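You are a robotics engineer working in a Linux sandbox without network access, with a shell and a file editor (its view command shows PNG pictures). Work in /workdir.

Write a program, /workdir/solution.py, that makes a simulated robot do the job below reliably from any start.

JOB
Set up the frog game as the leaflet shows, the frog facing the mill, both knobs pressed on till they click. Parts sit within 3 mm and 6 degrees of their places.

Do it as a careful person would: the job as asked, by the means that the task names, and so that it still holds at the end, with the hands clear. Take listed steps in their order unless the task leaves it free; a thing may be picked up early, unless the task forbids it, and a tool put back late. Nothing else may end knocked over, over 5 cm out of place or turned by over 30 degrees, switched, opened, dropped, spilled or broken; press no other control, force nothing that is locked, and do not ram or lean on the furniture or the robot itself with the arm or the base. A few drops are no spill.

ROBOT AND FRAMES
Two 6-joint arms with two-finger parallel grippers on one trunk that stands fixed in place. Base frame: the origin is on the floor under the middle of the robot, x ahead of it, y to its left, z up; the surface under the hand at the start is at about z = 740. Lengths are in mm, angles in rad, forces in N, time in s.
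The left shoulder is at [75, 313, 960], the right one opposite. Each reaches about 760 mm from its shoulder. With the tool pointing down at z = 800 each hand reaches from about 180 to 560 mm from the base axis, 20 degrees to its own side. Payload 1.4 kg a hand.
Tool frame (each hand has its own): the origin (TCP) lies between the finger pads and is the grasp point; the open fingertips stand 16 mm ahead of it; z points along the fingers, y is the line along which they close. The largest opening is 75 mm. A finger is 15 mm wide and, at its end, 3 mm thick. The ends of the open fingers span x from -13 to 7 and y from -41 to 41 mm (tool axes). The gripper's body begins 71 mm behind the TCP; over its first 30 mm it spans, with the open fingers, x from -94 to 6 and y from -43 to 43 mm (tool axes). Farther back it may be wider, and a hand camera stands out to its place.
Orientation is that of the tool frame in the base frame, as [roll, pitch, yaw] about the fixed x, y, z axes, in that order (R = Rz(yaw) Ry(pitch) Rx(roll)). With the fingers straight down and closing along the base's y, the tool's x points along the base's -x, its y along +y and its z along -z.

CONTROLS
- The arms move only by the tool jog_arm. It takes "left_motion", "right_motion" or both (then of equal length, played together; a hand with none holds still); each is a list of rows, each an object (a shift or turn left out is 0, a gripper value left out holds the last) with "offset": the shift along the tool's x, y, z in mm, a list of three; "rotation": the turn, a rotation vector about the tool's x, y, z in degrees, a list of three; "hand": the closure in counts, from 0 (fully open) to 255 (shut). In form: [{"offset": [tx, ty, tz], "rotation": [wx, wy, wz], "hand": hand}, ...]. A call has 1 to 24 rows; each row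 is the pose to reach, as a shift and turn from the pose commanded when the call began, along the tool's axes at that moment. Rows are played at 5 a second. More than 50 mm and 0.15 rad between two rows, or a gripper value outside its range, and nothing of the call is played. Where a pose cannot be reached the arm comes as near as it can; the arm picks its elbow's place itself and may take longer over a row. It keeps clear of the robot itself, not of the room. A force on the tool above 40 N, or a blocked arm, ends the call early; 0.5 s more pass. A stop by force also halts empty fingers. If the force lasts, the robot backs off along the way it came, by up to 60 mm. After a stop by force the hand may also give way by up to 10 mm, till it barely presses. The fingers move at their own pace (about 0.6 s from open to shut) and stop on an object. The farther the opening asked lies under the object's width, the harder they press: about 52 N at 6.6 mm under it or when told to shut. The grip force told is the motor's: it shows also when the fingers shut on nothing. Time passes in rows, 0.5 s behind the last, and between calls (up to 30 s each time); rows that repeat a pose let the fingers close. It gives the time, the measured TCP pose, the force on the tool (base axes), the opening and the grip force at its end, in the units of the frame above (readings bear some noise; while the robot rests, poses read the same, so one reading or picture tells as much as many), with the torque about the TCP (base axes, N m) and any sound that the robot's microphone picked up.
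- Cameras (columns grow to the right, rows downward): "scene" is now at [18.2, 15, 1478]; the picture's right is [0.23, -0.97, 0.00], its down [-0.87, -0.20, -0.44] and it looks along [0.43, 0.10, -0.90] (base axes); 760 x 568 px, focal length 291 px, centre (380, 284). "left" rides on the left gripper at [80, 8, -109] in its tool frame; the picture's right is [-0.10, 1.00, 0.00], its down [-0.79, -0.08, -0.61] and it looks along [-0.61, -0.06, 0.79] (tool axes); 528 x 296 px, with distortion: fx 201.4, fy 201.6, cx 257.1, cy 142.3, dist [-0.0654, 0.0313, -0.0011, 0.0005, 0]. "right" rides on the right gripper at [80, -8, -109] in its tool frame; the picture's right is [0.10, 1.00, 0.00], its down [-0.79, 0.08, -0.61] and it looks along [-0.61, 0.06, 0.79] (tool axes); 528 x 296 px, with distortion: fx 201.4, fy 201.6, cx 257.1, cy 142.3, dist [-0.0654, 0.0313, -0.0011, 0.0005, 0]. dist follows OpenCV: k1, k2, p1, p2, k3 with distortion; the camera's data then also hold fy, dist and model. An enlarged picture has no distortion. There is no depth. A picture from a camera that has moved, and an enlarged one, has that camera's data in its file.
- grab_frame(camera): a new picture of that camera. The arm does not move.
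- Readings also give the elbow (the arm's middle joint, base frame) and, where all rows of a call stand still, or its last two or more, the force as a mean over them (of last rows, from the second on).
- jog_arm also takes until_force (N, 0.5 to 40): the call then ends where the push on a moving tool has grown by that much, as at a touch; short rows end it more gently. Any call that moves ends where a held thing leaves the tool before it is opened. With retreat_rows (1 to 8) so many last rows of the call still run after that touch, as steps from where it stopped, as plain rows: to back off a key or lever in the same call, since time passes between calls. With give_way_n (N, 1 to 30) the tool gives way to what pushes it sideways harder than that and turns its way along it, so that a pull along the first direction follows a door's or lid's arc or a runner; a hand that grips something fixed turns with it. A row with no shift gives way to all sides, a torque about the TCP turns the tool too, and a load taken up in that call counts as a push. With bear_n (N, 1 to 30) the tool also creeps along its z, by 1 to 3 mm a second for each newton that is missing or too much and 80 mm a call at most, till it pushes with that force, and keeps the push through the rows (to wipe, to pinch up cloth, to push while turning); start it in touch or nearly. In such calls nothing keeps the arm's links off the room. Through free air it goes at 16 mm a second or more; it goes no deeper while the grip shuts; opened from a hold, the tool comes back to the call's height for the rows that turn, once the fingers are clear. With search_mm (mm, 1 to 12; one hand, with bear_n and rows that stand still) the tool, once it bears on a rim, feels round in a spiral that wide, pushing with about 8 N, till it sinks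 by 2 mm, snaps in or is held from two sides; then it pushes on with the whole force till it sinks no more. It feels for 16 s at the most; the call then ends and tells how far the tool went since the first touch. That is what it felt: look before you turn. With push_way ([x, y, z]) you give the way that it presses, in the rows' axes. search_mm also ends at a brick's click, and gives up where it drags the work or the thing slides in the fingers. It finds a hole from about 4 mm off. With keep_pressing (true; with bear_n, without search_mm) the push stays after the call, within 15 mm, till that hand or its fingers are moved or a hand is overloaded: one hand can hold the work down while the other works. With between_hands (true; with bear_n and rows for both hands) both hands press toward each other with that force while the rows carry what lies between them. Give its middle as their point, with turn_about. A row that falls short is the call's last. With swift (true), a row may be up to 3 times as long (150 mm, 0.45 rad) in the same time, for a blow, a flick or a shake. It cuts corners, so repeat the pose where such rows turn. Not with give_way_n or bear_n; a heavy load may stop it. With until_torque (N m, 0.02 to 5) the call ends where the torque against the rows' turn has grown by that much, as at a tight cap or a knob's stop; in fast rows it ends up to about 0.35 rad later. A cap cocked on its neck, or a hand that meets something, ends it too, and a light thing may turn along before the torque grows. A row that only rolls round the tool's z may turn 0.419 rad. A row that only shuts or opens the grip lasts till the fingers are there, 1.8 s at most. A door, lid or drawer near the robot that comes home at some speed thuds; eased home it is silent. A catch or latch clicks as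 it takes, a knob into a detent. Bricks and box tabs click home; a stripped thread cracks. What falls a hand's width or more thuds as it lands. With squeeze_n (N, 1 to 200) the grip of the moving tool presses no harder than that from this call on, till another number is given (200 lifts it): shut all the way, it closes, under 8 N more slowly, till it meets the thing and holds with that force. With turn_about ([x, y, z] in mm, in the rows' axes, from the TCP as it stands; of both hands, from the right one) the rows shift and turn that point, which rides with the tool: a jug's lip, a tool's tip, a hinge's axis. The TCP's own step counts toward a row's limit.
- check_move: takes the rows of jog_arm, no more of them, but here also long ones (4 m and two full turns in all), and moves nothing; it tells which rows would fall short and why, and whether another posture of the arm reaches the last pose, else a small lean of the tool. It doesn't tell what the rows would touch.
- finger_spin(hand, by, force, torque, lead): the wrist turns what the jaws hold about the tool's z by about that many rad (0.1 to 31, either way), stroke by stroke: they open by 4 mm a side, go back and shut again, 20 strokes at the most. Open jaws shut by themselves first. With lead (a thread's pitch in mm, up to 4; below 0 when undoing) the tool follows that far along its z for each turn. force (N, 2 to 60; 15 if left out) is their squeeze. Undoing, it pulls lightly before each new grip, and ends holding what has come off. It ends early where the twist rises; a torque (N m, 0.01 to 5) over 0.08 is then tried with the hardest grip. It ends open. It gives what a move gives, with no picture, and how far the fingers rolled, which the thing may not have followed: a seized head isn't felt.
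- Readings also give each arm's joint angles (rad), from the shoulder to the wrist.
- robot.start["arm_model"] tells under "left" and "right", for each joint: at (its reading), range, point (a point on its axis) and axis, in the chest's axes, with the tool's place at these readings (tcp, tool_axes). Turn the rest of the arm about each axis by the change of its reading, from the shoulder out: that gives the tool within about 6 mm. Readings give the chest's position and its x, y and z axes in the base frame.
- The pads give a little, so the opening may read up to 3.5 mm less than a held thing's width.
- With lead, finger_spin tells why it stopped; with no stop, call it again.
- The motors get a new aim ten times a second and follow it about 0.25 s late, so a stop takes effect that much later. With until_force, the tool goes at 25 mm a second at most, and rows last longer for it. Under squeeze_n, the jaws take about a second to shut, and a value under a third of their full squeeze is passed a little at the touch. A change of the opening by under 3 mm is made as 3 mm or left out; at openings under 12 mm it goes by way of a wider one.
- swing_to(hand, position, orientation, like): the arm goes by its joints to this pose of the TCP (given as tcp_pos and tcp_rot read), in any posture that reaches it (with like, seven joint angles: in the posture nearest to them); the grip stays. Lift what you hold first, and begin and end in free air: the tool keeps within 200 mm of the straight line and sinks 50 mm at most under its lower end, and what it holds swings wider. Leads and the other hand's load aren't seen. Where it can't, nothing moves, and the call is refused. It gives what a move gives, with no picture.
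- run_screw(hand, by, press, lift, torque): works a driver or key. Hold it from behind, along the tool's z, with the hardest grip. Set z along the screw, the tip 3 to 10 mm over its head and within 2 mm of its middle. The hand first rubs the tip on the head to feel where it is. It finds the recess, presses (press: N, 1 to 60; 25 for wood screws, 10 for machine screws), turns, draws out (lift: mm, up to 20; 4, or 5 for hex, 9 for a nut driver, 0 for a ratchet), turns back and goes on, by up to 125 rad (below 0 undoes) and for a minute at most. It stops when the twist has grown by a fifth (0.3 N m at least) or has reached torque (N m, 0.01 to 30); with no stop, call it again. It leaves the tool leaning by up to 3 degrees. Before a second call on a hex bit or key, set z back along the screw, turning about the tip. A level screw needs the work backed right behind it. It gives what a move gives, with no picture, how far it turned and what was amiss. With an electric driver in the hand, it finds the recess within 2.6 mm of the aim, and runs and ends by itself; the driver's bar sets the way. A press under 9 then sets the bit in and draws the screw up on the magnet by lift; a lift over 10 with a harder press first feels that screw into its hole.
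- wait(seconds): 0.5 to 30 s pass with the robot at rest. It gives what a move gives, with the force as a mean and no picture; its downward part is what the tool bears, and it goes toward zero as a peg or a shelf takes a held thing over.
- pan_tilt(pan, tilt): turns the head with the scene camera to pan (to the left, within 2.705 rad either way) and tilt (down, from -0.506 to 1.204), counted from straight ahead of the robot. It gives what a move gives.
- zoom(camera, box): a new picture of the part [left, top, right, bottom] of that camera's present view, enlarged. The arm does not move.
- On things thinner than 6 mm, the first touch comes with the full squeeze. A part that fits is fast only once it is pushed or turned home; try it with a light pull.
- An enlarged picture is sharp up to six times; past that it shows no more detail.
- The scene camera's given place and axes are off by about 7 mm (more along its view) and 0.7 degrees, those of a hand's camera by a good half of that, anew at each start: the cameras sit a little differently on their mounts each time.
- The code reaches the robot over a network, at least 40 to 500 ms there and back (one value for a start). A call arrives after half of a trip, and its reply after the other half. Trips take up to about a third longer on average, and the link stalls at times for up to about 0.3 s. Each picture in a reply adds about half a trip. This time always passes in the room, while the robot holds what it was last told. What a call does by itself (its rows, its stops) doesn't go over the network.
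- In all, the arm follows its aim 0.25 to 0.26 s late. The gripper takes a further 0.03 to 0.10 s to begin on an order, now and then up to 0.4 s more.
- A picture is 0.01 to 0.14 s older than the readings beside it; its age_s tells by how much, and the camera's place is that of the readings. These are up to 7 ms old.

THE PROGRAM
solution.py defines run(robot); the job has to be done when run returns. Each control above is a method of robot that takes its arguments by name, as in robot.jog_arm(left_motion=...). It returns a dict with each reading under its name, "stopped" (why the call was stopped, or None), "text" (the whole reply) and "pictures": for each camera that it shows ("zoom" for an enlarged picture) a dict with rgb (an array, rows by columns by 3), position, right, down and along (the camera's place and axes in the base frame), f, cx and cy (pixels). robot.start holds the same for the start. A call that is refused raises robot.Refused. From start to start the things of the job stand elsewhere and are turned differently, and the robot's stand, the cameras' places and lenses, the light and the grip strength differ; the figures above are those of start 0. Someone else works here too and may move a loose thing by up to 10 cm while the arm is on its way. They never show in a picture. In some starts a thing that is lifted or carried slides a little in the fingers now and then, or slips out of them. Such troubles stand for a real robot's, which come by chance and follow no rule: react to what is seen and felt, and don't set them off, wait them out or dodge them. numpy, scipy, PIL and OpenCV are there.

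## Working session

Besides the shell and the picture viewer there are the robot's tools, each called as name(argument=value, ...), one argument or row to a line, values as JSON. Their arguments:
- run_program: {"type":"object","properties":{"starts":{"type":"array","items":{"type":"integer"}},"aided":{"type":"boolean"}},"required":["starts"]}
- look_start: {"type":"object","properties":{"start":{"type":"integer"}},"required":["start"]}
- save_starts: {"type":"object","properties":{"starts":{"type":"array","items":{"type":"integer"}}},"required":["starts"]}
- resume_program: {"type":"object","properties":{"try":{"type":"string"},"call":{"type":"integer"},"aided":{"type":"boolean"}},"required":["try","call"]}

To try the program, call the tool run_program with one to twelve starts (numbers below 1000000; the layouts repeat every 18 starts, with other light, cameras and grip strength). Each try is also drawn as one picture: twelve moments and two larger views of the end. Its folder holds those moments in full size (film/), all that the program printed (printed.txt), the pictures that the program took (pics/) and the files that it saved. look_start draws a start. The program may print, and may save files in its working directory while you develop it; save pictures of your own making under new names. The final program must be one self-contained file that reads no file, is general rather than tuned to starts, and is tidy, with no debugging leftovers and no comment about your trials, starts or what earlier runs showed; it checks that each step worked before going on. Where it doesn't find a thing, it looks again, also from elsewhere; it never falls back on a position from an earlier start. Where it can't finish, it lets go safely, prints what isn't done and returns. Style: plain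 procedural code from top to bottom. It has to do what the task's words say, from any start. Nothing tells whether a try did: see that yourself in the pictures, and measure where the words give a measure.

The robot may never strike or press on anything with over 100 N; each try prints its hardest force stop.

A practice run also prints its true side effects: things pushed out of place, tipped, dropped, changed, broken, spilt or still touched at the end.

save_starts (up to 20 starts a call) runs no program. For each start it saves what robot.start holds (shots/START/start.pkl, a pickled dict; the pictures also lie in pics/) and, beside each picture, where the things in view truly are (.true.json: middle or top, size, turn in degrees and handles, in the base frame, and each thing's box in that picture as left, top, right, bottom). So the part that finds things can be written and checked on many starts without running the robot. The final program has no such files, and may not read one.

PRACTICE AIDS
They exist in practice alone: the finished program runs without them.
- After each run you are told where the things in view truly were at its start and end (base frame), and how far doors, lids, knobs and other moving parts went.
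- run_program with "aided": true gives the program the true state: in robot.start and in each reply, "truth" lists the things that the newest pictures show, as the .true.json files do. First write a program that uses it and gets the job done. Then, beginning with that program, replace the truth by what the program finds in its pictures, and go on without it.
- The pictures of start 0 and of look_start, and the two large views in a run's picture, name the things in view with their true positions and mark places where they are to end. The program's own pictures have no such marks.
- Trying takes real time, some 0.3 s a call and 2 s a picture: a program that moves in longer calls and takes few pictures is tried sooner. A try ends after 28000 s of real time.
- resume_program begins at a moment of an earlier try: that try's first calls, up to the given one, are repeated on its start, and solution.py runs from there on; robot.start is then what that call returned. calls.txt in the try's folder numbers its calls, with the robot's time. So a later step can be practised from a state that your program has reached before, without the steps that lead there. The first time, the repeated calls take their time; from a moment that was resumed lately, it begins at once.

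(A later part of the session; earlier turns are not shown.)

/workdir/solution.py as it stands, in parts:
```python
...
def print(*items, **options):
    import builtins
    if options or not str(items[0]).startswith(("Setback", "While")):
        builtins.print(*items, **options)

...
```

```bash
cd /workdir; cat src/f_see.py
```

```text
# ---------------------------------------------------------------- seeing

AREA = box((180, 830), (-670, 670), (TABLE, TABLE + 60))
SHARPEST_ZOOM = 6.0
MANNERS = ("upright", "lying", "leaning")
PARTS = []


def bodies_of(part, frame=None):
    return [(shape, part["pose"] if frame is None else frame) for shape in part["kind"]["shapes"]]


def corners_of(part):
    return apply(part["pose"], part["kind"]["hull"]["corners"])


def known_parts(but=None):
    return [part for part in PARTS if part is not but and part["pose"] is not None]


def furniture():
    return [(shape, WORLD[name]) for name, shape in (("board", BOARD), ("rack", RACK)) if name in WORLD]


def arm_bodies(hand, joints, opening):
    tool = tool_at(hand, joints)
    return fingers_at(tool, opening) + [(HAND_BODY, tool), (HAND_CAMERAS[hand], tool)] + links_at(hand, joints + ARMS[hand]["errors"][:6])


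def is_landmark(part):
    return part["place"] is not None and part["name"] in ("mill", "tall post", "short post")


def landmarks():
    """The board and those parts on it whose edges help to tell where a camera is."""
    return [(BOARD, WORLD["board"])] + [body for part in PARTS if is_landmark(part) for body in bodies_of(part)]


def in_the_way(view, but=None):
    """All known bodies that may hide a part from this view; without a part, those that may hide the landmarks."""
    bodies = [body for part in known_parts(but) if but is not None or not is_landmark(part) for body in bodies_of(part)]
    bodies += furniture()[1 if but is None else 0:] + [ROBOT_PLATE]
    bodies += [body for hand, arm in ARMS.items() for body in arm_bodies(hand, arm["joints"], arm["opening"])]
    return [body for body in bodies if body[0] is not HAND_CAMERAS.get(view["camera"])]


def enlarged(camera, whole, points, margin):
    """An enlarged view of the points and a margin (mm) around them, or of all that the camera sees; whole is its plain view."""
    size = whole["size"]
    middle, half = size / 2, size / 2
    if points is not None:
        pixels, depths = project(whole, points)
        middle = (pixels.max(axis=0) + pixels.min(axis=0)) / 2
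        needed = np.ptp(pixels, axis=0) / 2 + margin * whole["f"] / max(depths.mean(), 50)
        half = size * np.clip((needed / size).max(), 0.5 / SHARPEST_ZOOM, 0.5)
        middle = np.clip(middle, half, size - half)
    reply = WORLD["robot"].zoom(camera=camera, box=[int(round(edge)) for edge in np.r_[middle - half, middle + half]])
    return dict(view_of(reply["pictures"]["zoom"], WORLD["gains"][camera]), camera=camera)


def scene_view(points, margin=20):
    view = enlarged("scene", WORLD["overview"], AREA if points is None else points, margin)
    view["pose"] = WORLD["scene error"] @ view["pose"]
    return view


def camera_at(hand, joints, errors, torques):
    """The tool's pose as its camera would have it, if that sat on its mount as told."""
    return erring_tool(hand, joints, errors, torques) @ motion(errors[16:], LENS)


def hand_camera(hand):
    arm = ARMS[hand]
    return camera_at(hand, arm["joints"], arm["errors"], gravity_torques(hand, arm["joints"])) @ arm["mount"]["pose"]


def hand_view(hand, points=None, margin=18):
    arm = ARMS[hand]
    view = enlarged(hand, dict(arm["mount"], pose=hand_camera(hand)), points, margin)
    note_joints(hand, view["pose"] @ inverse(arm["mount"]["pose"]))
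    view["pose"] = hand_camera(hand)
    return view


def watchers_views(points, margin=18):
    return [hand_view(hand, points, margin) for hand, arm in ARMS.items() if arm["watching"]]


def grey_gains(view):
    """The gains that make the table look grey in this view."""
    spots = box(np.linspace(200, 720, 27), np.linspace(-640, 640, 65), [TABLE])
    colours = sample(view["rgb"], project(view, spots[in_picture(view, spots)])[0])
    if len(colours) < 50:
        return np.ones(3)
    grey = np.median(colours, axis=0)
    return grey.mean() / grey


def set_errors(hand, errors):
    ARMS[hand].update({"errors": errors, "from foot": inverse(motion(errors[10:16], shoulder(hand)))})


def sight_board(hand):
    """Learns the arm's errors from its camera's view of the board; returns whether the board was made out."""
    arm, view = ARMS[hand], hand_view(hand)
    joints, errors = arm["joints"], arm["errors"]
    torques = gravity_torques(hand, joints)
    expected = camera_at(hand, joints, errors, torques)
    rates = np.column_stack([twist_between(expected, camera_at(hand, joints, errors + step, torques)) * 100
                             for step in np.diag(ERROR_SIZE / 100)])
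    unexplained = spread_of(0.5, 0.12) ** 2
    doubt = rates @ (arm["doubt"] / np.outer(ERROR_SIZE, ERROR_SIZE)) @ rates.T + unexplained
    spread = np.linalg.cholesky(doubt) * (1.3 if len(arm["sightings"]) < 2 else 2.5)
    twist, scatter, share, _ = fit(view, landmarks(), in_the_way(view), spread, expected[:3, 3])
    shift = motion(twist, expected[:3, 3])
    keep_picture("sight", view, [(s, shift @ f) for s, f in landmarks()], in_the_way(view))
    log("sight", hand, share, twist_between(expected, inverse(shift) @ expected) * [1, 1, 1, 57, 57, 57], np.sqrt(np.diag(scatter)[:3]))
    if share < 0.5:
        return False
    arm["sightings"].append((joints, torques, inverse(shift) @ expected, scatter, rates))
    # The newest sighting counts most, so that the errors are right where the arm now is.
    weights = [np.linalg.inv(seen[3] + unexplained * (0.1 if seen is arm["sightings"][-1] else 1)) for seen in arm["sightings"]]
    knowledge = np.eye(len(errors)) + sum(seen[4].T @ weight @ seen[4] for seen, weight in zip(arm["sightings"], weights))
    for _ in range(3):
        pull = sum(seen[4].T @ weight @ twist_between(camera_at(hand, seen[0], errors, seen[1]), seen[2])
                   for seen, weight in zip(arm["sightings"], weights))
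        errors = errors + ERROR_SIZE * np.linalg.solve(knowledge, pull - (errors - ERROR_MEAN) / ERROR_SIZE)
    arm["doubt"] = np.linalg.inv(knowledge) * np.outer(ERROR_SIZE, ERROR_SIZE)
    set_errors(hand, errors)
    return True


def evidence(view, colour):
    """Per pixel, how much it speaks for a yet unknown thing of this colour."""
    value = likeness(view, colour) - 0.4
    bodies = in_the_way(view, {})
    value = np.where(silhouette(view, bodies) > 0, np.maximum(value, -0.04), value)
    alike = silhouette(view, [body for body in bodies if body[0]["colour"] == colour or (colour == "brown" and body[0] is RACK)])
    if colour == "brown":
        top = {"pieces": [BOARD["corners"][BOARD["corners"][:, 2] == 0]]}
        alike |= silhouette(view, [(BOARD, WORLD["board"])]) - silhouette(view, [(top, WORLD["board"])]) == 1
        alike |= silhouette(view, [(BOARD["holes"], WORLD["board"])])
    if "leaflet" in WORLD:
        alike |= silhouette(view, [({"pieces": [WORLD["leaflet"]["corners"] * (1, 1, 0)]}, pose(TABLE * Z))])
    return np.where(cv2.dilate(alike, np.ones((3, 3), np.uint8)) > 0, -0.04, value).astype(np.float32)


def level_under(point):
    if "board" in WORLD and (np.abs(apply(inverse(WORLD["board"]), point)[:2]) < BOARD_HALF).all():
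        return WORLD["board"][2, 3]
    return TABLE


def guesses(view, values, shapes, poses, most=7):
    """Where the shapes, in one of these poses on a level, best cover the evidence for their colours: (score, pose), the best first."""
    pixels = np.dstack(np.meshgrid(*map(np.arange, view["size"])))
    spots, ground = on_level(view, pixels, AREA[:, 2].mean()), on_level(view, pixels, TABLE)
    near = ((spots > AREA.min(axis=0) - 20) & (spots < AREA.max(axis=0) + 20)).all(axis=2) & (np.abs(ground[..., 1]) < 700)
    values = np.where(near[..., None], np.dstack(values), np.minimum(np.dstack(values), 0))
    _, _, blobs, middles = cv2.connectedComponentsWithStats(cv2.dilate((values[..., 0] > 0.1).astype(np.uint8), np.ones((3, 3), np.uint8)))
    # Of two like things in line, the nearer is wholly seen, so evidence just before a guess counts against it.
    values, middle, found = np.dstack([values, -np.maximum(values[..., 0], 0)]), shapes[0]["middle"], []
    for index in [k for k in np.argsort(-blobs[:, 4]) if k and blobs[k, 4] > 40][:most]:
        for stance in poses:
            height = apply(stance, middle)[2]
            spot = on_level(view, middles[index], level_under(on_level(view, middles[index], TABLE + height)) + height)
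            frame = shifted(stance, spot - apply(stance, middle))
            step = np.round(project(view, spot + 10 * unit((view["pose"][:3, 3] - spot) * (1, 1, 0)))[0] - middles[index]).astype(int)
            layers, corner = painted(view, shapes, frame, np.abs(step).max() + 1)
            layers = np.dstack([layers, np.roll(layers[..., 0], step[::-1], (0, 1)) * (1 - layers.sum(axis=2))])
            size = np.array(layers.shape[1::-1])
            window = np.maximum(blobs[index, 2:4], size) + size // 2 + 4
            start = blobs[index, :2] + (blobs[index, 2:4] - window) // 2
            columns, rows = (np.clip(np.arange(a, a + n), 0, last - 1) for a, n, last in zip(start, window, view["size"]))
            _, score, _, best = cv2.minMaxLoc(cv2.matchTemplate(values[rows][:, columns], layers, cv2.TM_CCORR))
            frame = shifted(frame, on_level(view, middles[index] + start + best - corner, spot[2]) - spot)
            if (np.abs(apply(frame, middle)) < AREA.max(axis=0) - (20, 10, -100)).all():
                found.append((score, frame))
    return sorted(found, key=lambda guess: -guess[0])


def guesses_for(view, parts, manner, most=7, dismissed=False):
    """Guesses at where in the view one of these parts may be in this manner: (score, pose, part), the best first."""
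    found = []
    for part in parts:
        shapes = [shape for shape in part["kind"]["shapes"] if np.median(shape["half"]) > 5]
        values = [np.where(dismissed, np.float32(-0.04), evidence(view, shape["colour"])) for shape in shapes]
        found += [guess + (part,) for guess in guesses(view, values, shapes, stances(part["name"], manner), most) if guess[0] > 8]
    return sorted(found, key=lambda guess: -guess[0])


def cover(view, part, frame):
    """The share of the part's visible skin that shows its colour, and the share that is visible."""
    shape, eye = part["kind"]["shapes"][0], view["pose"][:3, 3]
    points, normals = apply(frame, shape["skin"][:, :3]), shape["skin"][:, 3:] @ frame[:3, :3].T
    points = points[(np.sum(normals * unit(eye - points), axis=1) > 0.35) & ~hidden(points, eye, bodies_of(part, frame))]
    seen = points[in_picture(view, points) & ~hidden(points, eye, in_the_way(view, part), shrink=-1.5)]
    if len(seen) < 5:
        return 0.0, 0.0
    like = cv2.dilate(likeness(view, shape["colour"]), np.ones((3, 3), np.uint8))
    return float(np.mean(sample(like, project(view, seen)[0]) > 0.3)), len(seen) / len(points)


def fit_in_turn(part, frame, views, spread, pivot):
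    """Lets each view in turn add what it shows of the part's pose; a view says little about distance and tilt."""
    doubt, shares, counts = spread @ spread.T, [], []
    vague = 0.005 + 0.5 / part["kind"]["hull"]["radius"]
    for view in views:
        ray, aside = pivot - view["pose"][:3, 3], 0.5 * (len(views) > 1)
        error = spread_of((aside, aside, vague * np.linalg.norm(ray)), (50 * vague, 50 * vague, 0.4 * aside), rotation_onto(Z, ray))
        both = doubt + error @ error.T
        twist, scatter, share, count = fit(view, bodies_of(part, frame), in_the_way(view, part), np.linalg.cholesky(both), pivot)
        coloured, visible = cover(view, part, motion(twist, pivot) @ frame)
        shares.append(share * (min(1.0, coloured / 0.6) if visible else 0.7))
        counts.append(min(count, 150) + 1e-6)
        gain = doubt @ np.linalg.inv(both) * (shares[-1] > 0.3)
        twist, doubt = gain @ twist, doubt - gain @ (both - scatter) @ gain.T
        frame, pivot = motion(twist, pivot) @ frame, pivot + twist[:3]
    DEV["shares"] = {view["camera"][0]: (round(s, 2), int(c)) for view, s, c in zip(views, shares, counts)}
    return frame, np.average(shares, weights=counts)


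def fit_part(part, frame, views, spreads, pivot=None):
    """The part's pose in the views and how well it fits there, from 0 to 1; it may be off this frame by ever wider spreads."""
    given = pivot
    pivot = apply(frame, part["kind"]["hull"]["middle"]) if pivot is None else pivot
    best = (frame, -1.0)
    for wider, spread in enumerate(spreads):
        for order in (1, -1)[:len(views)]:
            if best[1] < 0.85 - 0.08 * wider:
                seen, share = fit_in_turn(part, frame, views[::order], spread, pivot)
                if share - 0.04 * wider > best[1]: kept = (wider, DEV["shares"])
                best = max(best, (seen, share - 0.04 * wider), key=lambda result: result[1])
    record(part, frame, views, spreads, given, best, kept)
    return best


def missing_parts():
    return [part for part in PARTS if part["pose"] is None]


def loose_parts(name):
    return [part for part in known_parts() if part["name"] == name and part["place"] is None]


def open_places():
    return [(name, place) for name, kind in KINDS.items() for place in kind["places"] if not any(part["place"] is place for part in PARTS)]


def find_parts(view):
    """Looks in a wide view for the parts whose places are unknown, upright ones first, and checks each find in an enlarged view."""
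    for manner, manners in (("upright", MANNERS[:1]), ("lying", MANNERS)):
        for colour in ("green", "red", "blue", "yellow", "brown"):
            dismissed = np.zeros(view["size"][::-1], bool)
            for _ in range(10):
                lost = list({part["name"]: part for part in missing_parts() if part["kind"]["colour"] == colour}.values())
                found = guesses_for(view, lost, manner, 7, dismissed)
                if not found:
                    break
                _, frame, part = found[0]
                corners = apply(frame, part["kind"]["hull"]["corners"])
                close = scene_view(corners, 30) if view["camera"] == "scene" else hand_view(view["camera"], corners, 30)
                if note_best(recognise([close], lost, fits_of([close], found, manner), manners), [close]):
                    dismissed[:] = False
                else:
                    dismissed |= silhouette(view, bodies_of(part, frame)) > 0
            if "rack" not in WORLD and colour == "green":
                place_rack()


def propped(part, frame, eye):
    """A pose shifted along the line of sight to where the part, coming from the eye, would end if it sank no deeper into anything."""
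    points, ray = apply(frame, part["kind"]["points"]), unit(apply(frame, part["kind"]["hull"]["middle"]) - eye)
    bodies = [body for other in known_parts(part) for body in bodies_of(other)] + furniture()
    lowest = (TABLE - points[:, 2].min()) / min(ray[2], -0.1)
    shifts = (shift for shift in np.arange(lowest, lowest - 130, -3) if clearance(points + shift * ray, bodies, 0, 0) > -2.5)
    return shifted(frame, next(shifts, 0) * ray)


def fits_of(views, found, manner):
    """Fits the best few unlike guesses near the first view's middle to the views; each result is (merit, share, pose, part)."""
    eye, sight = views[0]["pose"][:3, 3], unit(on_level(views[0], views[0]["size"] / 2, TABLE) - views[0]["pose"][:3, 3])
    rise, tilt, most, liking = {"upright": (0.5, 0.4, 3, 0.1), "lying": (0.7, 3, 6, 0.06), "leaning": (3, 9, 10, 0)}[manner]
    tried, fits = [], []
    for score, frame, part in found:
        kind = part["kind"]
        near = np.linalg.norm(np.cross(apply(frame, kind["hull"]["middle"]) - eye, sight)) < 35 + kind["hull"]["radius"] / 2
        new = all(other is not part or np.linalg.norm(turn_vector(inverse(before) @ frame @ twin)) > 0.35
                  for other, before in tried for twin in kind["twins"])
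        if near and new and score > 0.45 * found[0][0] and sum(other is part for other, _ in tried) < most:
            tried.append((part, frame))
            spreads = [spread_of((shift, shift, rise), (tilt, tilt, 9)) for shift in (3.5, 9)]
            if manner == "leaning":
                frame, spreads = propped(part, frame, eye), [spread_of((4, 4, 10), tilt, pose(rotation=rotation_onto(Z, sight)))]
            frame, share = fit_part(part, frame, views, spreads)
            share += 0.14 * (part["name"] == "wheel")  # its thin plates show few of their edges
            # A short post also fits a tall one whose foot is hidden, but not the other way round.
            fits.append((share + liking + 0.06 * (part["name"] == "tall post"), share, frame, part))
    return fits


def recognise(views, parts, fits, manners=MANNERS):
    """Adds fits of these parts to what is in the middle of the first view, in ever less likely manners, till one fits well."""
    for manner in manners:
        if all(share < 0.82 for _, share, _, _ in fits):
            fits = fits + fits_of(views, guesses_for(shrunk(views[0], 170), parts, manner, 2), manner)
    return fits


def note_best(fits, views):
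    """Notes the pose that fits and explains the first view best, if it is good enough; returns whether it is."""
    if not fits:
        return False
    value = evidence(views[0], fits[0][3]["kind"]["colour"])
    gains = np.array([np.sum(np.maximum(value, 0) * silhouette(views[0], bodies_of(part, frame))) for _, _, frame, part in fits])
    merits = [fit[0] for fit in fits] + 0.4 * gains / (gains.max() + 1)
    _, share, frame, part = fits[merits.argmax()]
    log("confirm", views[0]["camera"], len(views), part["name"], share, frame[:3, 3], "up", frame[2, :3] * 10, "rivals", [(fits[k][3]["name"][:5], fits[k][2][2, :3] * 10, fits[k][1], merits[k] - merits.max()) for k in np.argsort(-merits)[1:3]], truth_of(part, frame))
    if share > 0.55:
        if part["name"] == "back panel" and apply(inverse(frame), views[0]["pose"][:3, 3])[0] > 0:
            frame = frame @ HALF_TURN
        part.update(pose=frame, unsure=len(views) < 2 and (frame[2, 2] < 0.999 or share < 0.74))
    return share > 0.55


def place_rack():
    panels = [part["pose"] for part in known_parts() if "panel" in part["name"]]
    if len(panels) == 3:
        middle = np.mean([frame[:3, 3] for frame in panels], axis=0)
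        WORLD["rack"] = pose((middle[0], middle[1], TABLE), rot_z(heading(panels[-1])))


def find_board(view):
    """Fits the board, free in all directions, to enlarged views; returns its pose as the scene camera has it, or None."""
    turned = [pose(BOARD_HEIGHT * Z, rot_z(angle)) for angle in np.radians(np.arange(-30, 31, 6))]
    for _, frame in guesses(view, [likeness(view, "pale") - 0.4], [BOARD], turned)[:25:4]:
        close = scene_view(apply(frame, BOARD["corners"]), 30)
        for spread in (spread_of((8, 8, 7), (0.7, 0.7, 3)), spread_of((2, 2, 6), 0.6)):
            twist, _, share, _ = fit(close, [(BOARD, frame)], in_the_way(close), spread, frame[:3, 3])
            frame = motion(twist, frame[:3, 3]) @ frame
        log("board", frame[:3, 3], np.degrees(turn_vector(frame)), share)
        if share > 0.6:
            return frame
    return None


def find_leaflet():
    """Notes the room that the leaflet may take up: all above the large white patch behind the board."""
    view = WORLD["overview"]
    spots = box(WORLD["board"][0, 3] + np.arange(155, 355, 4), np.arange(-520, 520, 4), [TABLE]).reshape(50, -1, 3)
    level = sample(view["rgb"], project(view, spots)[0]).min(axis=2)
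    white = (level > 1.17 * np.median(level)).astype(np.uint8)
    _, labels, blobs, _ = cv2.connectedComponentsWithStats(cv2.morphologyEx(white, cv2.MORPH_CLOSE, np.ones((3, 3), np.uint8)))
    if len(blobs) > 1 and blobs[1:, 4].max() > 500:
        outline = spots[labels == 1 + blobs[1:, 4].argmax()][:, :2]
        WORLD["leaflet"] = solid([prism(outline[ConvexHull(outline).vertices], 2, (TABLE, TABLE + 330))], 60)
        log("leaflet", WORLD["leaflet"]["corners"].min(0), WORLD["leaflet"]["corners"].max(0))


def move_board(frame):
    for part in PARTS:
        if part["place"] is not None:
            part["pose"] = frame @ inverse(WORLD["board"]) @ part["pose"]
    WORLD["board"] = frame


def follow_board(spread=1.5):
    """Notes where the board now lies."""
    frame = WORLD["board"]
    view = scene_view(apply(frame, BOARD["corners"]), 20 + 2 * spread)
    twist, _, share, _ = fit(view, [(BOARD, frame)], in_the_way(view) + landmarks()[1:],
                             spread_of((spread, spread, 0.02), (0.005, 0.005, spread / 3)), frame[:3, 3])
    log("follow board", frame[:3, 3] + twist[:3], np.degrees(heading(frame) + twist[5]), share)
    if share > 0.6:
        move_board(pose(frame[:3, 3] + twist[:3] * (1, 1, 0), rot_z(heading(frame) + twist[5])))
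    elif spread < 50:
        follow_board(3.5 * spread)
    else:
        raise Setback("the board was lost from sight")


def look_over():
    """Brings all poses up to date; a part that is not where it was is looked for anew."""
    follow_board()
    view = scene_view(None)
    for part in known_parts():
        coloured, visible = cover(view, part, part["pose"])
        if visible > 0.3 and coloured < (0.7 if part["place"] is None else 0.4) and not look_closer(part):
            log("lost", part["name"], coloured, visible)
            part.update(pose=None, place=None)
    for part in missing_parts():
        for name, place in open_places():
            if name == part["name"] and part["pose"] is None and cover(view, part, WORLD["board"] @ place)[0] > 0.5:
                part.update(pose=WORLD["board"] @ place, unsure=True)
                look_closer(part)
                part.update(pose=None if part["unsure"] else part["pose"], unsure=part["place"] is None)
    find_parts(view)


def sits_at(part, frame, place):
    misses = [twist_between(WORLD["board"] @ place @ twin, frame) for twin in part["kind"]["twins"]]
    return any(np.linalg.norm(miss[:3] * (1, 1, 0.7)) < 3 and (np.linalg.norm(miss[3:]) < 0.09 or part["name"] == "wheel") for miss in misses)


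def mistaken(part, views, share):
    """Whether a loose post fits the views clearly better as one of the other length; if so, it is noted as that."""
    was, name = {key: part[key] for key in ("name", "kind")}, {"tall post": "short post", "short post": "tall post"}.get(part["name"])
    rivals = [other for other in PARTS if other["name"] == name and other["place"] is None]
    if not rivals or share > 0.87:
        return False
    part.update(name=name, kind=KINDS[name])
    lengthwise = 1 if part["pose"][2, 2] > 0.7 else 25
    frame, other_share = fit_part(part, part["pose"], views, [spread_of((3, 3, lengthwise), (1, 1, 4), part["pose"])])
    if other_share < max(share + 0.06, 0.6):
        part.update(was)
        return False
    log("MISTAKEN", was["name"], share, other_share)
    part.update(pose=frame, place=None, chosen=False, unsure=True, tried=[])
    for rival in rivals:
        rival["pose"] = None
    rivals[0].update(was, chosen=False, tried=[])
    return True


def right_end_up(frame, views):
    """A lying short post's pose, turned so that its top is the end where the grooves' mouths are wider."""
    face = max(KINDS["short post"]["twins"], key=lambda twin: (frame @ twin)[2, 0])
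    points = apply(frame @ face, box([12], (4.2, -4.2, 8, -8), (0.7, 5, SHORT - 5, SHORT - 0.7)))
    wider = 0.0
    for view in views:
        shade = np.log(sample(view["rgb"], project(view, points)[0]).sum(axis=1) + 0.05).reshape(2, 2, 4).mean(axis=1)
        wider += (shade[1] - shade[0]) @ (-1, 1, -1, 1)
        log("mouths", view["camera"], (shade[1] - shade[0]) * 100)
    return frame if wider > 0 else frame @ pose(SHORT * Z, rot_x(np.pi))


def look_closer(part):
    """Measures a resting part's pose in enlarged views, and notes whether it sits in a place; returns whether it is still there."""
    views = watchers_views(corners_of(part)) + [scene_view(corners_of(part), 25)]
    sizes = ((2.5, 0.4, 0.4), (8, 0.4, 0.4)) if len(views) == 1 else ((2, 1.5, 1.5), (5, 6, 7))
    spin = 20 if part["name"] == "wheel" and part["place"] is not None else 0
    frame, share = fit_part(part, part["pose"], views, [spread_of((shift, shift, rise), (tilt, tilt + spin, max(3, tilt)))
                                                        for shift, rise, tilt in sizes])
    if mistaken(part, views, share):
        raise Setback("a post was taken for one of the other length")
    if share < 0.45:
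        return part["clicked"] or cover(views[-1], part, part["pose"])[1] < 0.4
    if part["name"] == "short post" and abs(frame[2, 2]) < 0.5 and len(views) > 1:
        frame = right_end_up(frame, views)
    free = [place for place in part["kind"]["places"] if not any(other["place"] is place for other in PARTS if other is not part)]
    place = next((place for place in free if sits_at(part, frame, place)), None)
    if part["name"] == "knob":
        place = part["place"]
    part.update(pose=frame if place is None else WORLD["board"] @ place, place=place, unsure=False)
    return True
```

```bash
cd /workdir; cat src/d_kin.py | sed -n 1,137p; cat dev/chaos.py; cat dev/buildc.sh
```

```text
# ---------------------------------------------------------------- the arms' geometry

SIDES = {"left": 1.0, "right": -1.0}
OTHER = {"left": "right", "right": "left"}
UPPER_ARM, FOREARM, FOREARM_BEND = 264.0, np.hypot(245, 60), np.arctan2(60, 245)
WRIST_LINK, TOOL_LENGTH, TOOL_OFFSET = 74.0, 166.3, 44.0
JOINT_LOW = np.array([-2.58, -1.535, 0.035, -1.535, -1.535, -2.059])
JOINT_HIGH = np.array([2.58, 2.059, 3.054, 1.535, 1.535, 2.059])
LEVEL_TOOL = np.array([[0, 0, 1.0], [0, 1, 0], [-1, 0, 0]])
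# An arm's errors: 6 joint offsets, the flex of 4 joints under gravity, and twists of its foot and of its camera's mount.
ERROR_MEAN = np.r_[np.zeros(6), -0.001, -0.003, -0.004, -0.018, 0, 0, 0, 0, -0.016, 0, np.zeros(6)]
ERROR_SIZE = np.r_[0.008, 0.012, 0.016, 0.035, 0.02, 0.016, 0.0015, 0.002, 0.0025, 0.009,
                   12, 7, 4, 0.005, 0.006, 0.012, 2.5, 2.5, 2.5, 0.007, 0.007, 0.007]


def shoulder(hand):
    return np.array([60.0, 300.0 * SIDES[hand], 960.0])


def joints_for(hand, tool, offsets=0.0):
    """Joint angles for one tool pose or many, and the slack to the nearest limit of reach or joint (about mm)."""
    x, y, z = np.moveaxis(tool[..., :3, 3] - TOOL_LENGTH * tool[..., :3, 2] - TOOL_OFFSET * tool[..., :3, 0] - shoulder(hand), -1, 0)
    pan = np.arctan2(y, x)
    ahead = np.cos(pan) * tool[..., 0, 2] + np.sin(pan) * tool[..., 1, 2]
    across = np.cos(pan)[..., None] * tool[..., 1, :3] - np.sin(pan)[..., None] * tool[..., 0, :3]
    pitch = np.arctan2(-tool[..., 2, 2], ahead)
    out, up = np.hypot(x, y) - 20 - WRIST_LINK * np.cos(pitch), z + WRIST_LINK * np.sin(pitch)
    span = np.hypot(out, up)
    bend = np.arccos(np.clip((span ** 2 - UPPER_ARM ** 2 - FOREARM ** 2) / (2 * UPPER_ARM * FOREARM), -1, 1))
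    lift = np.arctan2(out, up) - np.arctan2(FOREARM * np.sin(bend), UPPER_ARM + FOREARM * np.cos(bend))
    elbow = bend + FOREARM_BEND
    joints = np.stack([pan, lift, elbow, pitch + np.pi / 2 - lift - elbow, np.arcsin(np.clip(across[..., 2], -1, 1)),
                       np.arctan2(across[..., 0], across[..., 1])], axis=-1) - offsets
    return joints, np.minimum(UPPER_ARM + FOREARM - span, 150 * np.minimum(joints - JOINT_LOW, JOINT_HIGH - joints).min(axis=-1))


def arm_chain(hand, joints):
    """The places of the shoulder, elbow, and both wrist joints, and the tool's pose."""
    pan, lift, elbow, pitch, yaw, roll = joints
    slopes = np.array([np.pi / 2, lift, lift + elbow - FOREARM_BEND, lift + elbow + pitch])
    links = np.c_[np.sin(slopes) * np.cos(pan), np.sin(slopes) * np.sin(pan), np.cos(slopes)]
    points = shoulder(hand) + np.cumsum(links * np.array([[20], [UPPER_ARM], [FOREARM], [WRIST_LINK]]), axis=0)
    axes = rot_z(pan) @ rot_y(slopes[3] - np.pi / 2) @ rot_z(yaw) @ rot_x(roll) @ LEVEL_TOOL
    return points, pose(points[3] + TOOL_LENGTH * axes[:, 2] + TOOL_OFFSET * axes[:, 0], axes)


def joint_rates(hand, joints):
    """The tool's twist for each joint's turn (6 x 6)."""
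    points, tool = arm_chain(hand, joints)
    across = rot_z(joints[0])[:, 1]
    axes = np.array([Z, across, across, across, np.cross(unit(points[3] - points[2]), across), tool[:3, 2]])
    on_axes = np.vstack([shoulder(hand), points, points[3]])
    return np.vstack([np.cross(axes, tool[:3, 3] - on_axes).T, axes.T])


def gravity_torques(hand, joints):
    """The torque (N m) that holds the arm's weight at the four joints from the shoulder to the wrist."""
    points, tool = arm_chain(hand, joints)
    middles = np.vstack([(points[:3] + points[1:]) / 2, points[3] + 45 * tool[:3, 2]])
    weights = 0.00981 * np.array([1.4, 1.0, 0.45, 1.1])
    across = np.array([-np.sin(joints[0]), np.cos(joints[0]), 0])
    axes = np.array([across, across, across, np.cross(unit(points[3] - points[2]), across)])
    levers = np.array([weights[k:] @ (middles[k:] - points[k]) for k in range(4)])
    return axes[:, 0] * levers[:, 1] - axes[:, 1] * levers[:, 0]


def joint_errors(errors, torques):
    return errors[:6] + np.r_[0, errors[6:10] * torques, 0]


def erring_tool(hand, joints, errors, torques):
    """Where the tool truly is at these joint readings, given the arm's errors."""
    return motion(errors[10:16], shoulder(hand)) @ arm_chain(hand, joints + joint_errors(errors, torques))[1]


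def twist_between(start, end):
    """The twist about the start's origin that takes one pose to the other."""
    return np.r_[end[:3, 3] - start[:3, 3], turn_vector(end[:3, :3] @ start[:3, :3].T)]


def upright_tool(position, yaw, lean):
    """The tool with its closing line level, heading along yaw, its fingers leaning forward from straight down."""
    return pose(position, rot_z(yaw) @ rot_y(-lean) @ np.diag([-1.0, 1.0, -1.0]))


def finger_shape(side, spacing):
    """A finger in the tool's axes with the jaws shut; each cut is (z, back x, inner y, outer y)."""
    cuts = [(16, -3.5, 0, 2.6), (-10, -27, 0.9, 7.4), (-36, -50, 1.8, 16.5), (-55, -90, 2.5, 23.5), (-70, -92, 3, 24)]
    slices = [box((back, 7), (side * inner, side * outer), [z]) for z, back, inner, outer in cuts]
    return solid([np.vstack(pair) for pair in zip(slices, slices[1:])], spacing)


def outer_points(shape):
    return np.vstack([shape["corners"], shape["edges"][:, :3], shape["skin"][:, :3]])


FINGERS = {side: finger_shape(side, 1.5) for side in (1, -1)}
FINGER_POINTS = {side: outer_points(finger_shape(side, 5)) for side in (1, -1)}
HAND_BODY = solid([box((-96, 8), (-45, 45), (-94, -68)), lathe([(32, -94), (32, -200)], sides=8) + (-TOOL_OFFSET, 0, 0),
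                   box((-94, -70), (-16, 16), (-114, -94))], 9)
HAND_CAMERAS = {hand: solid([box((-20, 80), (4 * side, 12 * side), (-130, -120)),
                             apply(pose((88, 8 * side, -121), rot_y(-0.66)), box((-12, 12), (-13, 13), (-12, 12)))], 5)
                for hand, side in SIDES.items()}
BODY_POINTS = {hand: np.vstack([outer_points(HAND_BODY), outer_points(HAND_CAMERAS[hand])]) for hand in SIDES}
LINKS = [solid([lathe([(radius, -30), (radius, length + 30)], sides=8)], 20)
         for radius, length in ((55, UPPER_ARM), (62, FOREARM), (42, WRIST_LINK))]
ROBOT_PLATE = (solid([box((-200, 171), (-430, 430), (TABLE, 910))], 50), np.eye(4))
LENS = np.array([80.0, 0.0, -109.0])
PAD = np.array([-2.0, 0.0, 4.0])
WIDEST = 75.0


def fingers_at(tool, opening):
    return [(shape, tool @ pose((0, side * opening / 2, 0))) for side, shape in FINGERS.items()]


def hand_points(hand, opening):
    return np.vstack([BODY_POINTS[hand]] + [points + side * opening / 2 * Y for side, points in FINGER_POINTS.items()])


def links_at(hand, joints):
    points = arm_chain(hand, joints)[0]
    across = rot_z(joints[0])[:, 1]
    return [(link, pose(a, np.column_stack([np.cross(across, unit(b - a)), across, unit(b - a)])))
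            for link, a, b in zip(LINKS, points, points[1:])]


def spine(hand, joints):
    """Points along the middle of the arm, from its shoulder to the back of its hand."""
    points, tool = arm_chain(hand, joints)
    corners = np.vstack([points, apply(tool, (-TOOL_OFFSET, 0, -80))])
    return np.linspace(corners[:-1], corners[1:], 8).reshape(-1, 3)


def elbow_room(own, other):
    """How much farther than needed one arm's spine stays from the other's and from the head's mast."""
    return min(np.linalg.norm(own[:, None] - other, axis=2).min() - 140, np.linalg.norm(own[:, :2], axis=1).min() - 110)


# ---- dev only: drop parts on purpose
CH = {"skip": [], "dropped": [], "tries": {}, "rng": None, "names": None}
plain_open, plain_travel, plain_work, plain_ready = open_places, travel, work_on, get_ready
SETS = __SETS__


def get_ready(robot):
    plain_ready(robot)
    CH["rng"] = np.random.default_rng(int(abs(robot.start["left_tcp_pos"][0] * 10 + robot.start["right_tcp_pos"][1] * 1000)) + __SEED__)
    CH["names"] = SETS[CH["rng"].integers(len(SETS))]
    log("CHAOS set", CH["names"])


def open_places():
    return [(n, p) for n, p in plain_open() if (CH["names"] is None or n in CH["names"] or "." + n in CH["names"]) and not any(p is q for q in CH["skip"])]


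def work_on(name, place):
    key = name + str(place[:2, 3])
    CH["tries"][key] = CH["tries"].get(key, 0) + 1
    if CH["tries"][key] >= __MOST__:
        CH["skip"].append(place)
        log("GIVEN UP", name)
        return
    plain_work(name, place)


def travel(hand, tool, opening=None):
    part = ARMS[hand]["part"]
    if not part or part["name"] not in CH["names"] or any(part is p for p in CH["dropped"]):
        return plain_travel(hand, tool, opening)
    CH["dropped"].append(part)
    way = route(hand, joints_at(hand, tool), ARMS[hand]["opening"])
    if not way:
        return plain_travel(hand, tool, opening)
    ARMS[hand].update(sag=np.zeros(6), watching=False)
    rows = paced(hand, way, 30)[:CH["rng"].integers(2, 10)]
    play({hand: rows})
    log("CHAOS drop", part["name"], len(rows), part["pose"][:3, 3])
    try:
        play({hand: [ARMS[hand]["aim"]] * 2}, min(WIDEST, ARMS[hand]["opening"] + 12))
        move(hand, [shifted(tool_at(hand), 30 * Z)])
    finally:
        set_fingers(hand, 0)
    raise Setback("CHAOS: the held thing left the tool")
#!/bin/sh
# buildc.sh SETS SEED MOST
cd /workdir; sh dev/build.sh; sed "s/__SETS__/$1/; s/__SEED__/$2/; s/__MOST__/$3/" dev/chaos.py >> solution.py; python -c "import ast;ast.parse(open('/workdir/solution.py').read())"
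```

```bash
cd /workdir; ls runs | tail -3; cat runs/022_start0/log.txt | cut -c1-220 | head -40; cat src/y_dev.py | sed -n 1,135p
```

```text
021_start8
021_start9
022_start0

import os, pickle, re, time, traceback
DEV = {"file": None, "t0": time.time(), "calls": 0, "truth": [], "pictures": 0, "time": 0, "records": None}


def log(*items):
    def show(item):
        if isinstance(item, np.ndarray):
            return np.array2string(item, precision=1, suppress_small=True, max_line_width=250)
        if isinstance(item, (list, tuple)):
            return "(" + " ".join(map(show, item)) + ")"
        return "%.2f" % item if isinstance(item, (float, np.floating)) else str(item)
    print("%d" % DEV["calls"], *map(show, items), file=DEV["file"], flush=True)


def keep_picture(name, view, bodies, others):
    if DEV["file"] is None:
        return
    im = np.ascontiguousarray((np.clip(view["rgb"], 0, 1) ** 0.8 * 255).astype(np.uint8)[..., ::-1])
    for k in range(len(bodies)):
        points = seen_edges(view, bodies, k, others, 500)[0]
        for u in project(view, points)[0]:
            cv2.circle(im, (int(u[0] * 16), int(u[1] * 16)), 8, (255, 255, 0), -1, cv2.LINE_AA, 4)
    cv2.imwrite("fit_%03d_%s_%s.jpg" % (view.get("call", DEV["calls"]), view["camera"], name.replace(" ", "")), im, [cv2.IMWRITE_JPEG_QUALITY, 85])


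def truth_of(part, frame):
    names = {"frog": "cast frog", "mill": "mill frame", "wheel": "paddle wheel", "knob": "post knob"}
    middle = apply(frame, part["kind"]["hull"]["middle"])
    things = [t for t in DEV["truth"] if t["name"] == names.get(part["name"], part["name"])]
    boards = [t for t in DEV["truth"] if t["name"] == "game board"]
    if not things:
        return ""
    thing = min(things, key=lambda t: np.linalg.norm(middle - t["centre"]))
    offset = WORLD["board"][:3, 3] - 17 * Z - boards[0]["centre"] if boards else DEV.get("offset", 0)
    DEV["offset"] = offset
    return middle - offset - thing["centre"]


def index_of(part):
    return next((k for k, other in enumerate(PARTS) if other is part), None)


def snapshot(full=False):
    state = {"calls": DEV["calls"], "world": {k: v for k, v in WORLD.items() if k != "robot" and (full or k != "leaflet")},
             "arms": {hand: dict(arm, part=index_of(arm["part"]), sightings=arm["sightings"] if full else [], doubt=arm["doubt"] if full else None)
                      for hand, arm in ARMS.items()},
             "parts": [{k: v for k, v in part.items() if k != "kind"} for part in PARTS]}
    if "overview" in WORLD:
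        state["world"]["overview"] = dict(WORLD["overview"], rgb=None, maps={})
    return state


def load_state(state):
    DEV["calls"] = state["calls"]
    WORLD.update(state["world"])
    PARTS[:] = [dict({"clicked": False, "put off": False} | part, kind=KINDS[part["name"]]) for part in state["parts"]]
    ARMS.update({hand: dict(arm, part=None if arm["part"] is None else PARTS[arm["part"]]) for hand, arm in state["arms"].items()})
    for part in PARTS:
        if part["place"] is not None:
            part["place"] = next(p for p in part["kind"]["places"] if np.allclose(p, part["place"]))


def record(part, frame, views, spreads, given, best, kept):
    if DEV["file"] is None or DEV.get("quiet"):
        return
    who = traceback.extract_stack()[-3].name
    if who != "fits_of":
        log("fit", who, part["name"], best[1], kept[0], [(c, *v) for c, v in kept[1].items()],
            twist_between(frame, best[0]) * [1, 1, 1, 57, 57, 57], truth_of(part, best[0]))
        for view in views:
            keep_picture(part["name"], view, bodies_of(part, best[0]), in_the_way(view, part))
    pickle.dump({"who": who, "state": snapshot(), "part": index_of(part), "frame": frame, "spreads": spreads, "pivot": given, "best": best,
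                 "truth": truth_of(part, best[0]), "views": [dict(view, rgb=None, maps={}) for view in views]}, DEV["records"])
    DEV["records"].flush()


plain_enlarged = enlarged


def enlarged(*arguments):
    return dict(plain_enlarged(*arguments), call=DEV["calls"])


class Counted:
    def __init__(self, robot):
        self.robot, self.Refused, self.start = robot, robot.Refused, robot.start

    def __getattr__(self, name):
        def call(**arguments):
            DEV["calls"] += 1
            reply = getattr(self.robot, name)(**arguments)
            DEV["truth"] = reply.get("truth") or DEV["truth"]
            DEV["time"] = reply.get("time", DEV["time"])
            if name != "zoom":
                odd = [line for line in reply["text"].split("\n") if line.strip() and not re.match(r"(time|left_|right_|chest|head|truth|heard|taken|\w+ joints allow)", line)]
                key = re.sub(r"[-\d.]+", "", " ".join(odd))
                DEV[key] = DEV.get(key, 0) + 1
                if odd and DEV[key] < 12:
                    log("TEXT", " | ".join(odd)[:300])
            return reply
        return call


def checkpoint():
    pickle.dump(snapshot(True), open("state_%d.pkl" % DEV["calls"], "wb"))
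    log("CHECKPOINT", DEV["time"], time.time() - DEV["t0"], time.process_time())


def restore(robot):
    if robot.start.get("time", 0) < 1 and "left_tcp_pos" in robot.start:
        return False
    load_state(pickle.load(open(open("/workdir/dev/resume.txt").read().strip(), "rb")))
    WORLD["robot"] = robot
    return True


def run(robot):
    DEV["file"], DEV["records"] = open("log.txt", "w"), open("records.pkl", "wb")
    robot = Counted(robot)
    try:
        if restore(robot):
            set_up_game()
        else:
            main(robot)
        log("END", [name for name, _ in open_places()], DEV["time"])
    except Exception:
        log(traceback.format_exc()[-700:])
        print("CRASH")


def print(*items, **options):
    import builtins
    if options or not str(items[0]).startswith(("Setback", "While")):
        builtins.print(*items, **options)cat: runs/022_start0/log.txt: No such file or directory
```

```bash
cd /workdir; ls runs/022_start0 runs/022_start0/pics | head -30; cut -c1-260 runs/022_start0/printed.txt | head -30; cut -c1-200 runs/022_start0/calls.txt | tail -12
```

```text
runs/022_start0:
calls.txt
film
film.png
pics
printed.txt
solution.py

runs/022_start0/pics:
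166_zoom.json
166_zoom.png
168_zoom.json
168_zoom.png
169_scene.json
169_scene.png
time: 190.9
left_tcp_pos: [566.9, 477.2, 826.8]
left_tcp_rot: [-3.039, -0.478, 1.537]
left_wrist_force: [2.7, 0.2, -0.4]
left_ft_torque: [-0.07, 0.05, 0.01]
left_grip_width: 46.7
left_grasp_force: 0.0
left_joint angles: [-0.117, 1.3, 0.0, 0.525, 1.354, 2.059, -1.686]
left_elbow: [332.0, 332.2, 1031.2]
right_tcp_pos: [249.2, -524.0, 989.4]
right_tcp_rot: [3.133, 0.054, 2.849]
right_wrist_force: [-1.4, 0.1, -1.1]
right_ft_torque: [0.0, 0.01, -0.01]
right_grip_width: 22.4
right_grasp_force: 0.0
right_joint angles: [-0.813, 0.187, 0.0, 1.576, 1.337, 1.536, -0.52]
right_elbow: [106.9, -350.0, 1219.1]
left joints allow a turn about the tool's z of: [0.349, 0.0]
chest position: [-0.0, -0.1, 960.1]
chest axes: [[1.0, 0.0, 0.0], [0.0, 1.0, 0.0], [0.0, 0.0, 1.0]]
head pan, tilt: [0.0, 1.03]
time: 194.8
left_tcp_pos: [569.4, 477.2, 826.5]
left_tcp_rot: [-3.053, -0.48, 1.544]
left_wrist_force: [4.0, -0.5, -0.6]
left_mean force: [4.78, 0.2, -0.66]
left_ft_torque: [-0.01, -0.01, 0.0]
left_grip_width: 46.7
left_grasp_force: 0.0
left_joint angles: [-0.117, 1.297, 0.0, 0.531, 1.339, 2.058, -1.686]
131 177.0 s zoom
132 177.4 s zoom
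133 177.6 s zoom
134 178.2 s zoom
135 178.4 s zoom
136 181.7 s jog_arm
137 186.9 s jog_arm
138 190.9 s jog_arm
139 191.0 s zoom
140 194.8 s wait
141 195.1 s zoom
142 195.3 s grab_frame
```

```bash
cd /workdir; cat runs/022_start0/solution.py | head -30; grep -n "^13[6-9]\|^14[0-2] " runs/021_start0/log.txt | cut -c1-220; python - <<'E'
import json
for f in ('runs/022_start0/pics/166_zoom.json','runs/022_start0/pics/168_zoom.json'):
    print(open(f).read()[:500].replace('\n',' ').replace('  ',''))
E
ls runs/021_start0/pics | sed -n 125,140p
```

```text
def run(robot):
    print(robot.start["text"][:900])
    robot.zoom(camera="left", box=[0, 0, 528, 296])
    print(robot.wait(seconds=3)["text"][:420])
    robot.zoom(camera="left", box=[0, 0, 528, 296])
    robot.grab_frame(camera="scene")
106:136 PLAN tall post left 17.57 False 24 [10.7  0.  62.6] [-8.8  0.   4.7] (46 46)
107:139 fit come_to tall post 0.71 1 ((l 0.75 150)) [-25.1  -1.9  -4.7  -2.8   3.2   0.2] [-28.    0.9 -11.2]
108:139 fit mistaken short post 0.24 0 ((l 0.24 150)) [0. 0. 0. 0. 0. 0.] [187.9  66.8 -21.5]
109:139 SETBACK the tall post is no longer where it was seen 
110:140 CHECKPOINT 195.60 371.42 30.37
111:141 follow board [374.5  -2.7 774. ] 0.27 0.94
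{"position": [587.4, 497.4, 960.4], "right": [0.9895, -0.0708, -0.1258], "down": [-0.0472, -0.9821, 0.182], "along": [-0.1365, -0.1742, -0.9752], "f": 196.2, "cx": 258.5, "cy": 141.7, "age_s": 0.046}
{"position": [587.6, 497.5, 959.4], "right": [0.9897, -0.0711, -0.1246], "down": [-0.0476, -0.9822, 0.182], "along": [-0.1352, -0.1742, -0.9754], "f": 196.2, "cx": 258.5, "cy": 141.7, "age_s": 0.033}
148_zoom.json
148_zoom.png
149_zoom.json
149_zoom.png
151_zoom.json
151_zoom.png
153_zoom.json
153_zoom.png
155_zoom.json
155_zoom.png
156_zoom.json
156_zoom.png
157_zoom.json
157_zoom.png
158_zoom.json
158_zoom.png
```

```bash
cd /workdir; cat dev/ed.py; cat dev/p3.py; cat dev/f5.py; sed -n 1,60p src/a_geo.py | grep -n "^def \|^import\|^from" ; grep -n "^def " src/a_geo.py | sed -n 8,40p
```

```text
def sub(path, old, new, count=1):
    path='/workdir/src/'+path
    s=open(path).read()
    assert s.count(old)>=1, (path, old)
    open(path,'w').write(s.replace(old,new) if count==0 else s.replace(old,new,count))
def swap(path, name, text):
    """replace the function called name by text"""
    import re
    path='/workdir/src/'+path
    s=open(path).read()
    a=s.index('def %s('%name)
    m=re.search(r'\n\n\n(?=\S)|\n\n(?=# ---)',s[a:])
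    b=a+m.start() if m else len(s.rstrip('\n'))
    open(path,'w').write(s[:a]+text.strip('\n')+s[b:])
# planner coverage for fallen parts: p3.py N names...
exec(open('/workdir/dev/rp.py').read())
def log(*a): pass
def scene_for(name,run):
    sts=sorted(glob.glob('/workdir/runs/%s/state_*.pkl'%run),key=lambda p:int(p.split('_')[-1][:-4]))
    for st in sts:
        WORLD.clear(); load_state(pickle.load(open(st,'rb')))
        op=open_places()
        if op and op[0][0]==name and WORLD['board'][0,3]<400 and not missing_parts():
            return min([p for p in PARTS if p['name']==name and p['place'] is None],key=lambda p:np.linalg.norm(p['pose'][:3,3]-(WORLD['board']@op[0][1])[:3,3])),op[0][1]
runs=['018_start%d'%s for s in (0,1,2,4,7,8,9,10,11,13,14)]
rng=np.random.default_rng(int(os.environ.get('SEED',0)))
for name in sys.argv[2:]:
    res=[];t=time.time()
    for n in range(int(sys.argv[1])):
        got=scene_for(name,runs[n%len(runs)])
        if not got: continue
        part,place=got; rests=part['kind']['rests']; k=1+n%(len(rests)-1) if len(rests)>1 else 0
        home=part['pose'][:3,3].copy(); bodies=obstacles(part)
        for _ in range(200):
            f=pose(np.r_[home[:2]+rng.normal(size=2)*50,TABLE],rot_z(rng.uniform(-3.14,3.14)))@rests[k]
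            if clearance(apply(f,part['kind']['points']),bodies,25,0)>8: break
        part['pose']=f; m=apply(f,part['kind']['hull']['middle']); dist=min(np.linalg.norm((m-shoulder(h))[:2]) for h in SIDES); out=''
        for mv in range(6):
            plan=plan_move(part,WORLD['board']@place,FITTINGS.get(name,(0,35))[1])
            if not plan:
                t1=time.time(); d=plan_draw(part)
                if not d: out+='X'; break
                out+='d(%.0fs) '%(time.time()-t1); part['pose']=shifted(part['pose'],d['way']); continue
            out+='%s%.0f '%('F' if plan['final'] else 'm',plan['cost'])
            if plan['final']: break
            part['pose']=plan['ends'][1]['frame']
        res.append((k,int(dist),out.strip()))
    print(name,'rests',[r[2,:3].round(1).tolist() for r in rests],'%.0fs'%(time.time()-t),'ok %d/%d'%(sum('F' in r[2] for r in res),len(res)))
    print('   ',' | '.join('r%d %d %s'%r for r in sorted(res)),flush=True)
# recognise on recorded zooms, then plan: f5.py run:call:name ...
exec(open('/workdir/dev/rp.py').read())
for a in sys.argv[1:]:
    run,call,name=a.split(':'); run='020_start'+run if '_' not in run else run; name=name.replace('_',' ')
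    rs=[r for r in records(run,None,None,int(call)-1,int(call)+40) if name in r['name'] and r['who'] in ('confirm','fits_of')]
    r=rs[0]; part,views=setup(r); part['pose']=None
    lost=list({p['name']:p for p in missing_parts() if p['kind']['colour']==part['kind']['colour']}.values())
    def log(*x): pass
    key='/tmp/rec_%s.pkl'%a.replace(':','_')
    if os.path.exists(key): k,f=pickle.load(open(key,'rb')); part=PARTS[k]; part['pose']=f
    else:
        note_best(recognise(views,lost,[]),views); part=[p for p in lost if p['pose'] is not None][0]; pickle.dump((index_of(part),part['pose']),open(key,'wb'))
    part['tried']=[]
    place=[p for n,p in open_places() if n==part['name']][0]; t=time.time()
    plan=plan_move(part,WORLD['board']@place,FITTINGS.get(part['name'],(0,35))[1])
    pick=best_move([pick_station(part,holds_of(part['name']))])
    print(a,part['name'],'up',(part['pose'][2,:3]*10).round(),'%.0fs'%(time.time()-t),plan and (plan['hand'],round(plan['cost'],1),plan['final'],plan['hold'][:3,3].round(),(plan['hold'][:3,2]*10).round(),(plan['ends'][1]['frame'][2,:3]*10).round()),'pick',pick and round(pick['cost'],1),flush=True)
1:import functools
2:import itertools
4:import cv2
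5:import numpy as np
6:from scipy.spatial import ConvexHull
7:from scipy.spatial.transform import Rotation
15:def pose(position=(0, 0, 0), rotation=None):
23:def turn(vector):
30:def turn_vector(rotation):
34:def rot_x(angle):
38:def rot_y(angle):
42:def rot_z(angle):
46:def rotation_onto(start, end):
50:def inverse(frame):
54:def apply(frame, points):
58:def motion(twist, pivot):
50:def inverse(frame):
54:def apply(frame, points):
58:def motion(twist, pivot):
64:def shifted(frame, shift):
68:def unit(vector):
72:def heading(frame):
76:def wrapped(angle, period=2 * np.pi):
82:def box(xs, ys, zs):
86:def prism(outline, axis, ends):
91:def lathe(profile, axis=2, sides=24):
98:def ellipsoid(centre, radii, pitch=0.0, sides=14):
104:def mirrored(piece, axis=1):
108:def face_planes(hull):
113:def depth_in(shape, points):
120:def solid(pieces, spacing=2.0, colour="dark", smooth=False):
155:def hidden(points, eye, bodies, shrink=0.12):
```

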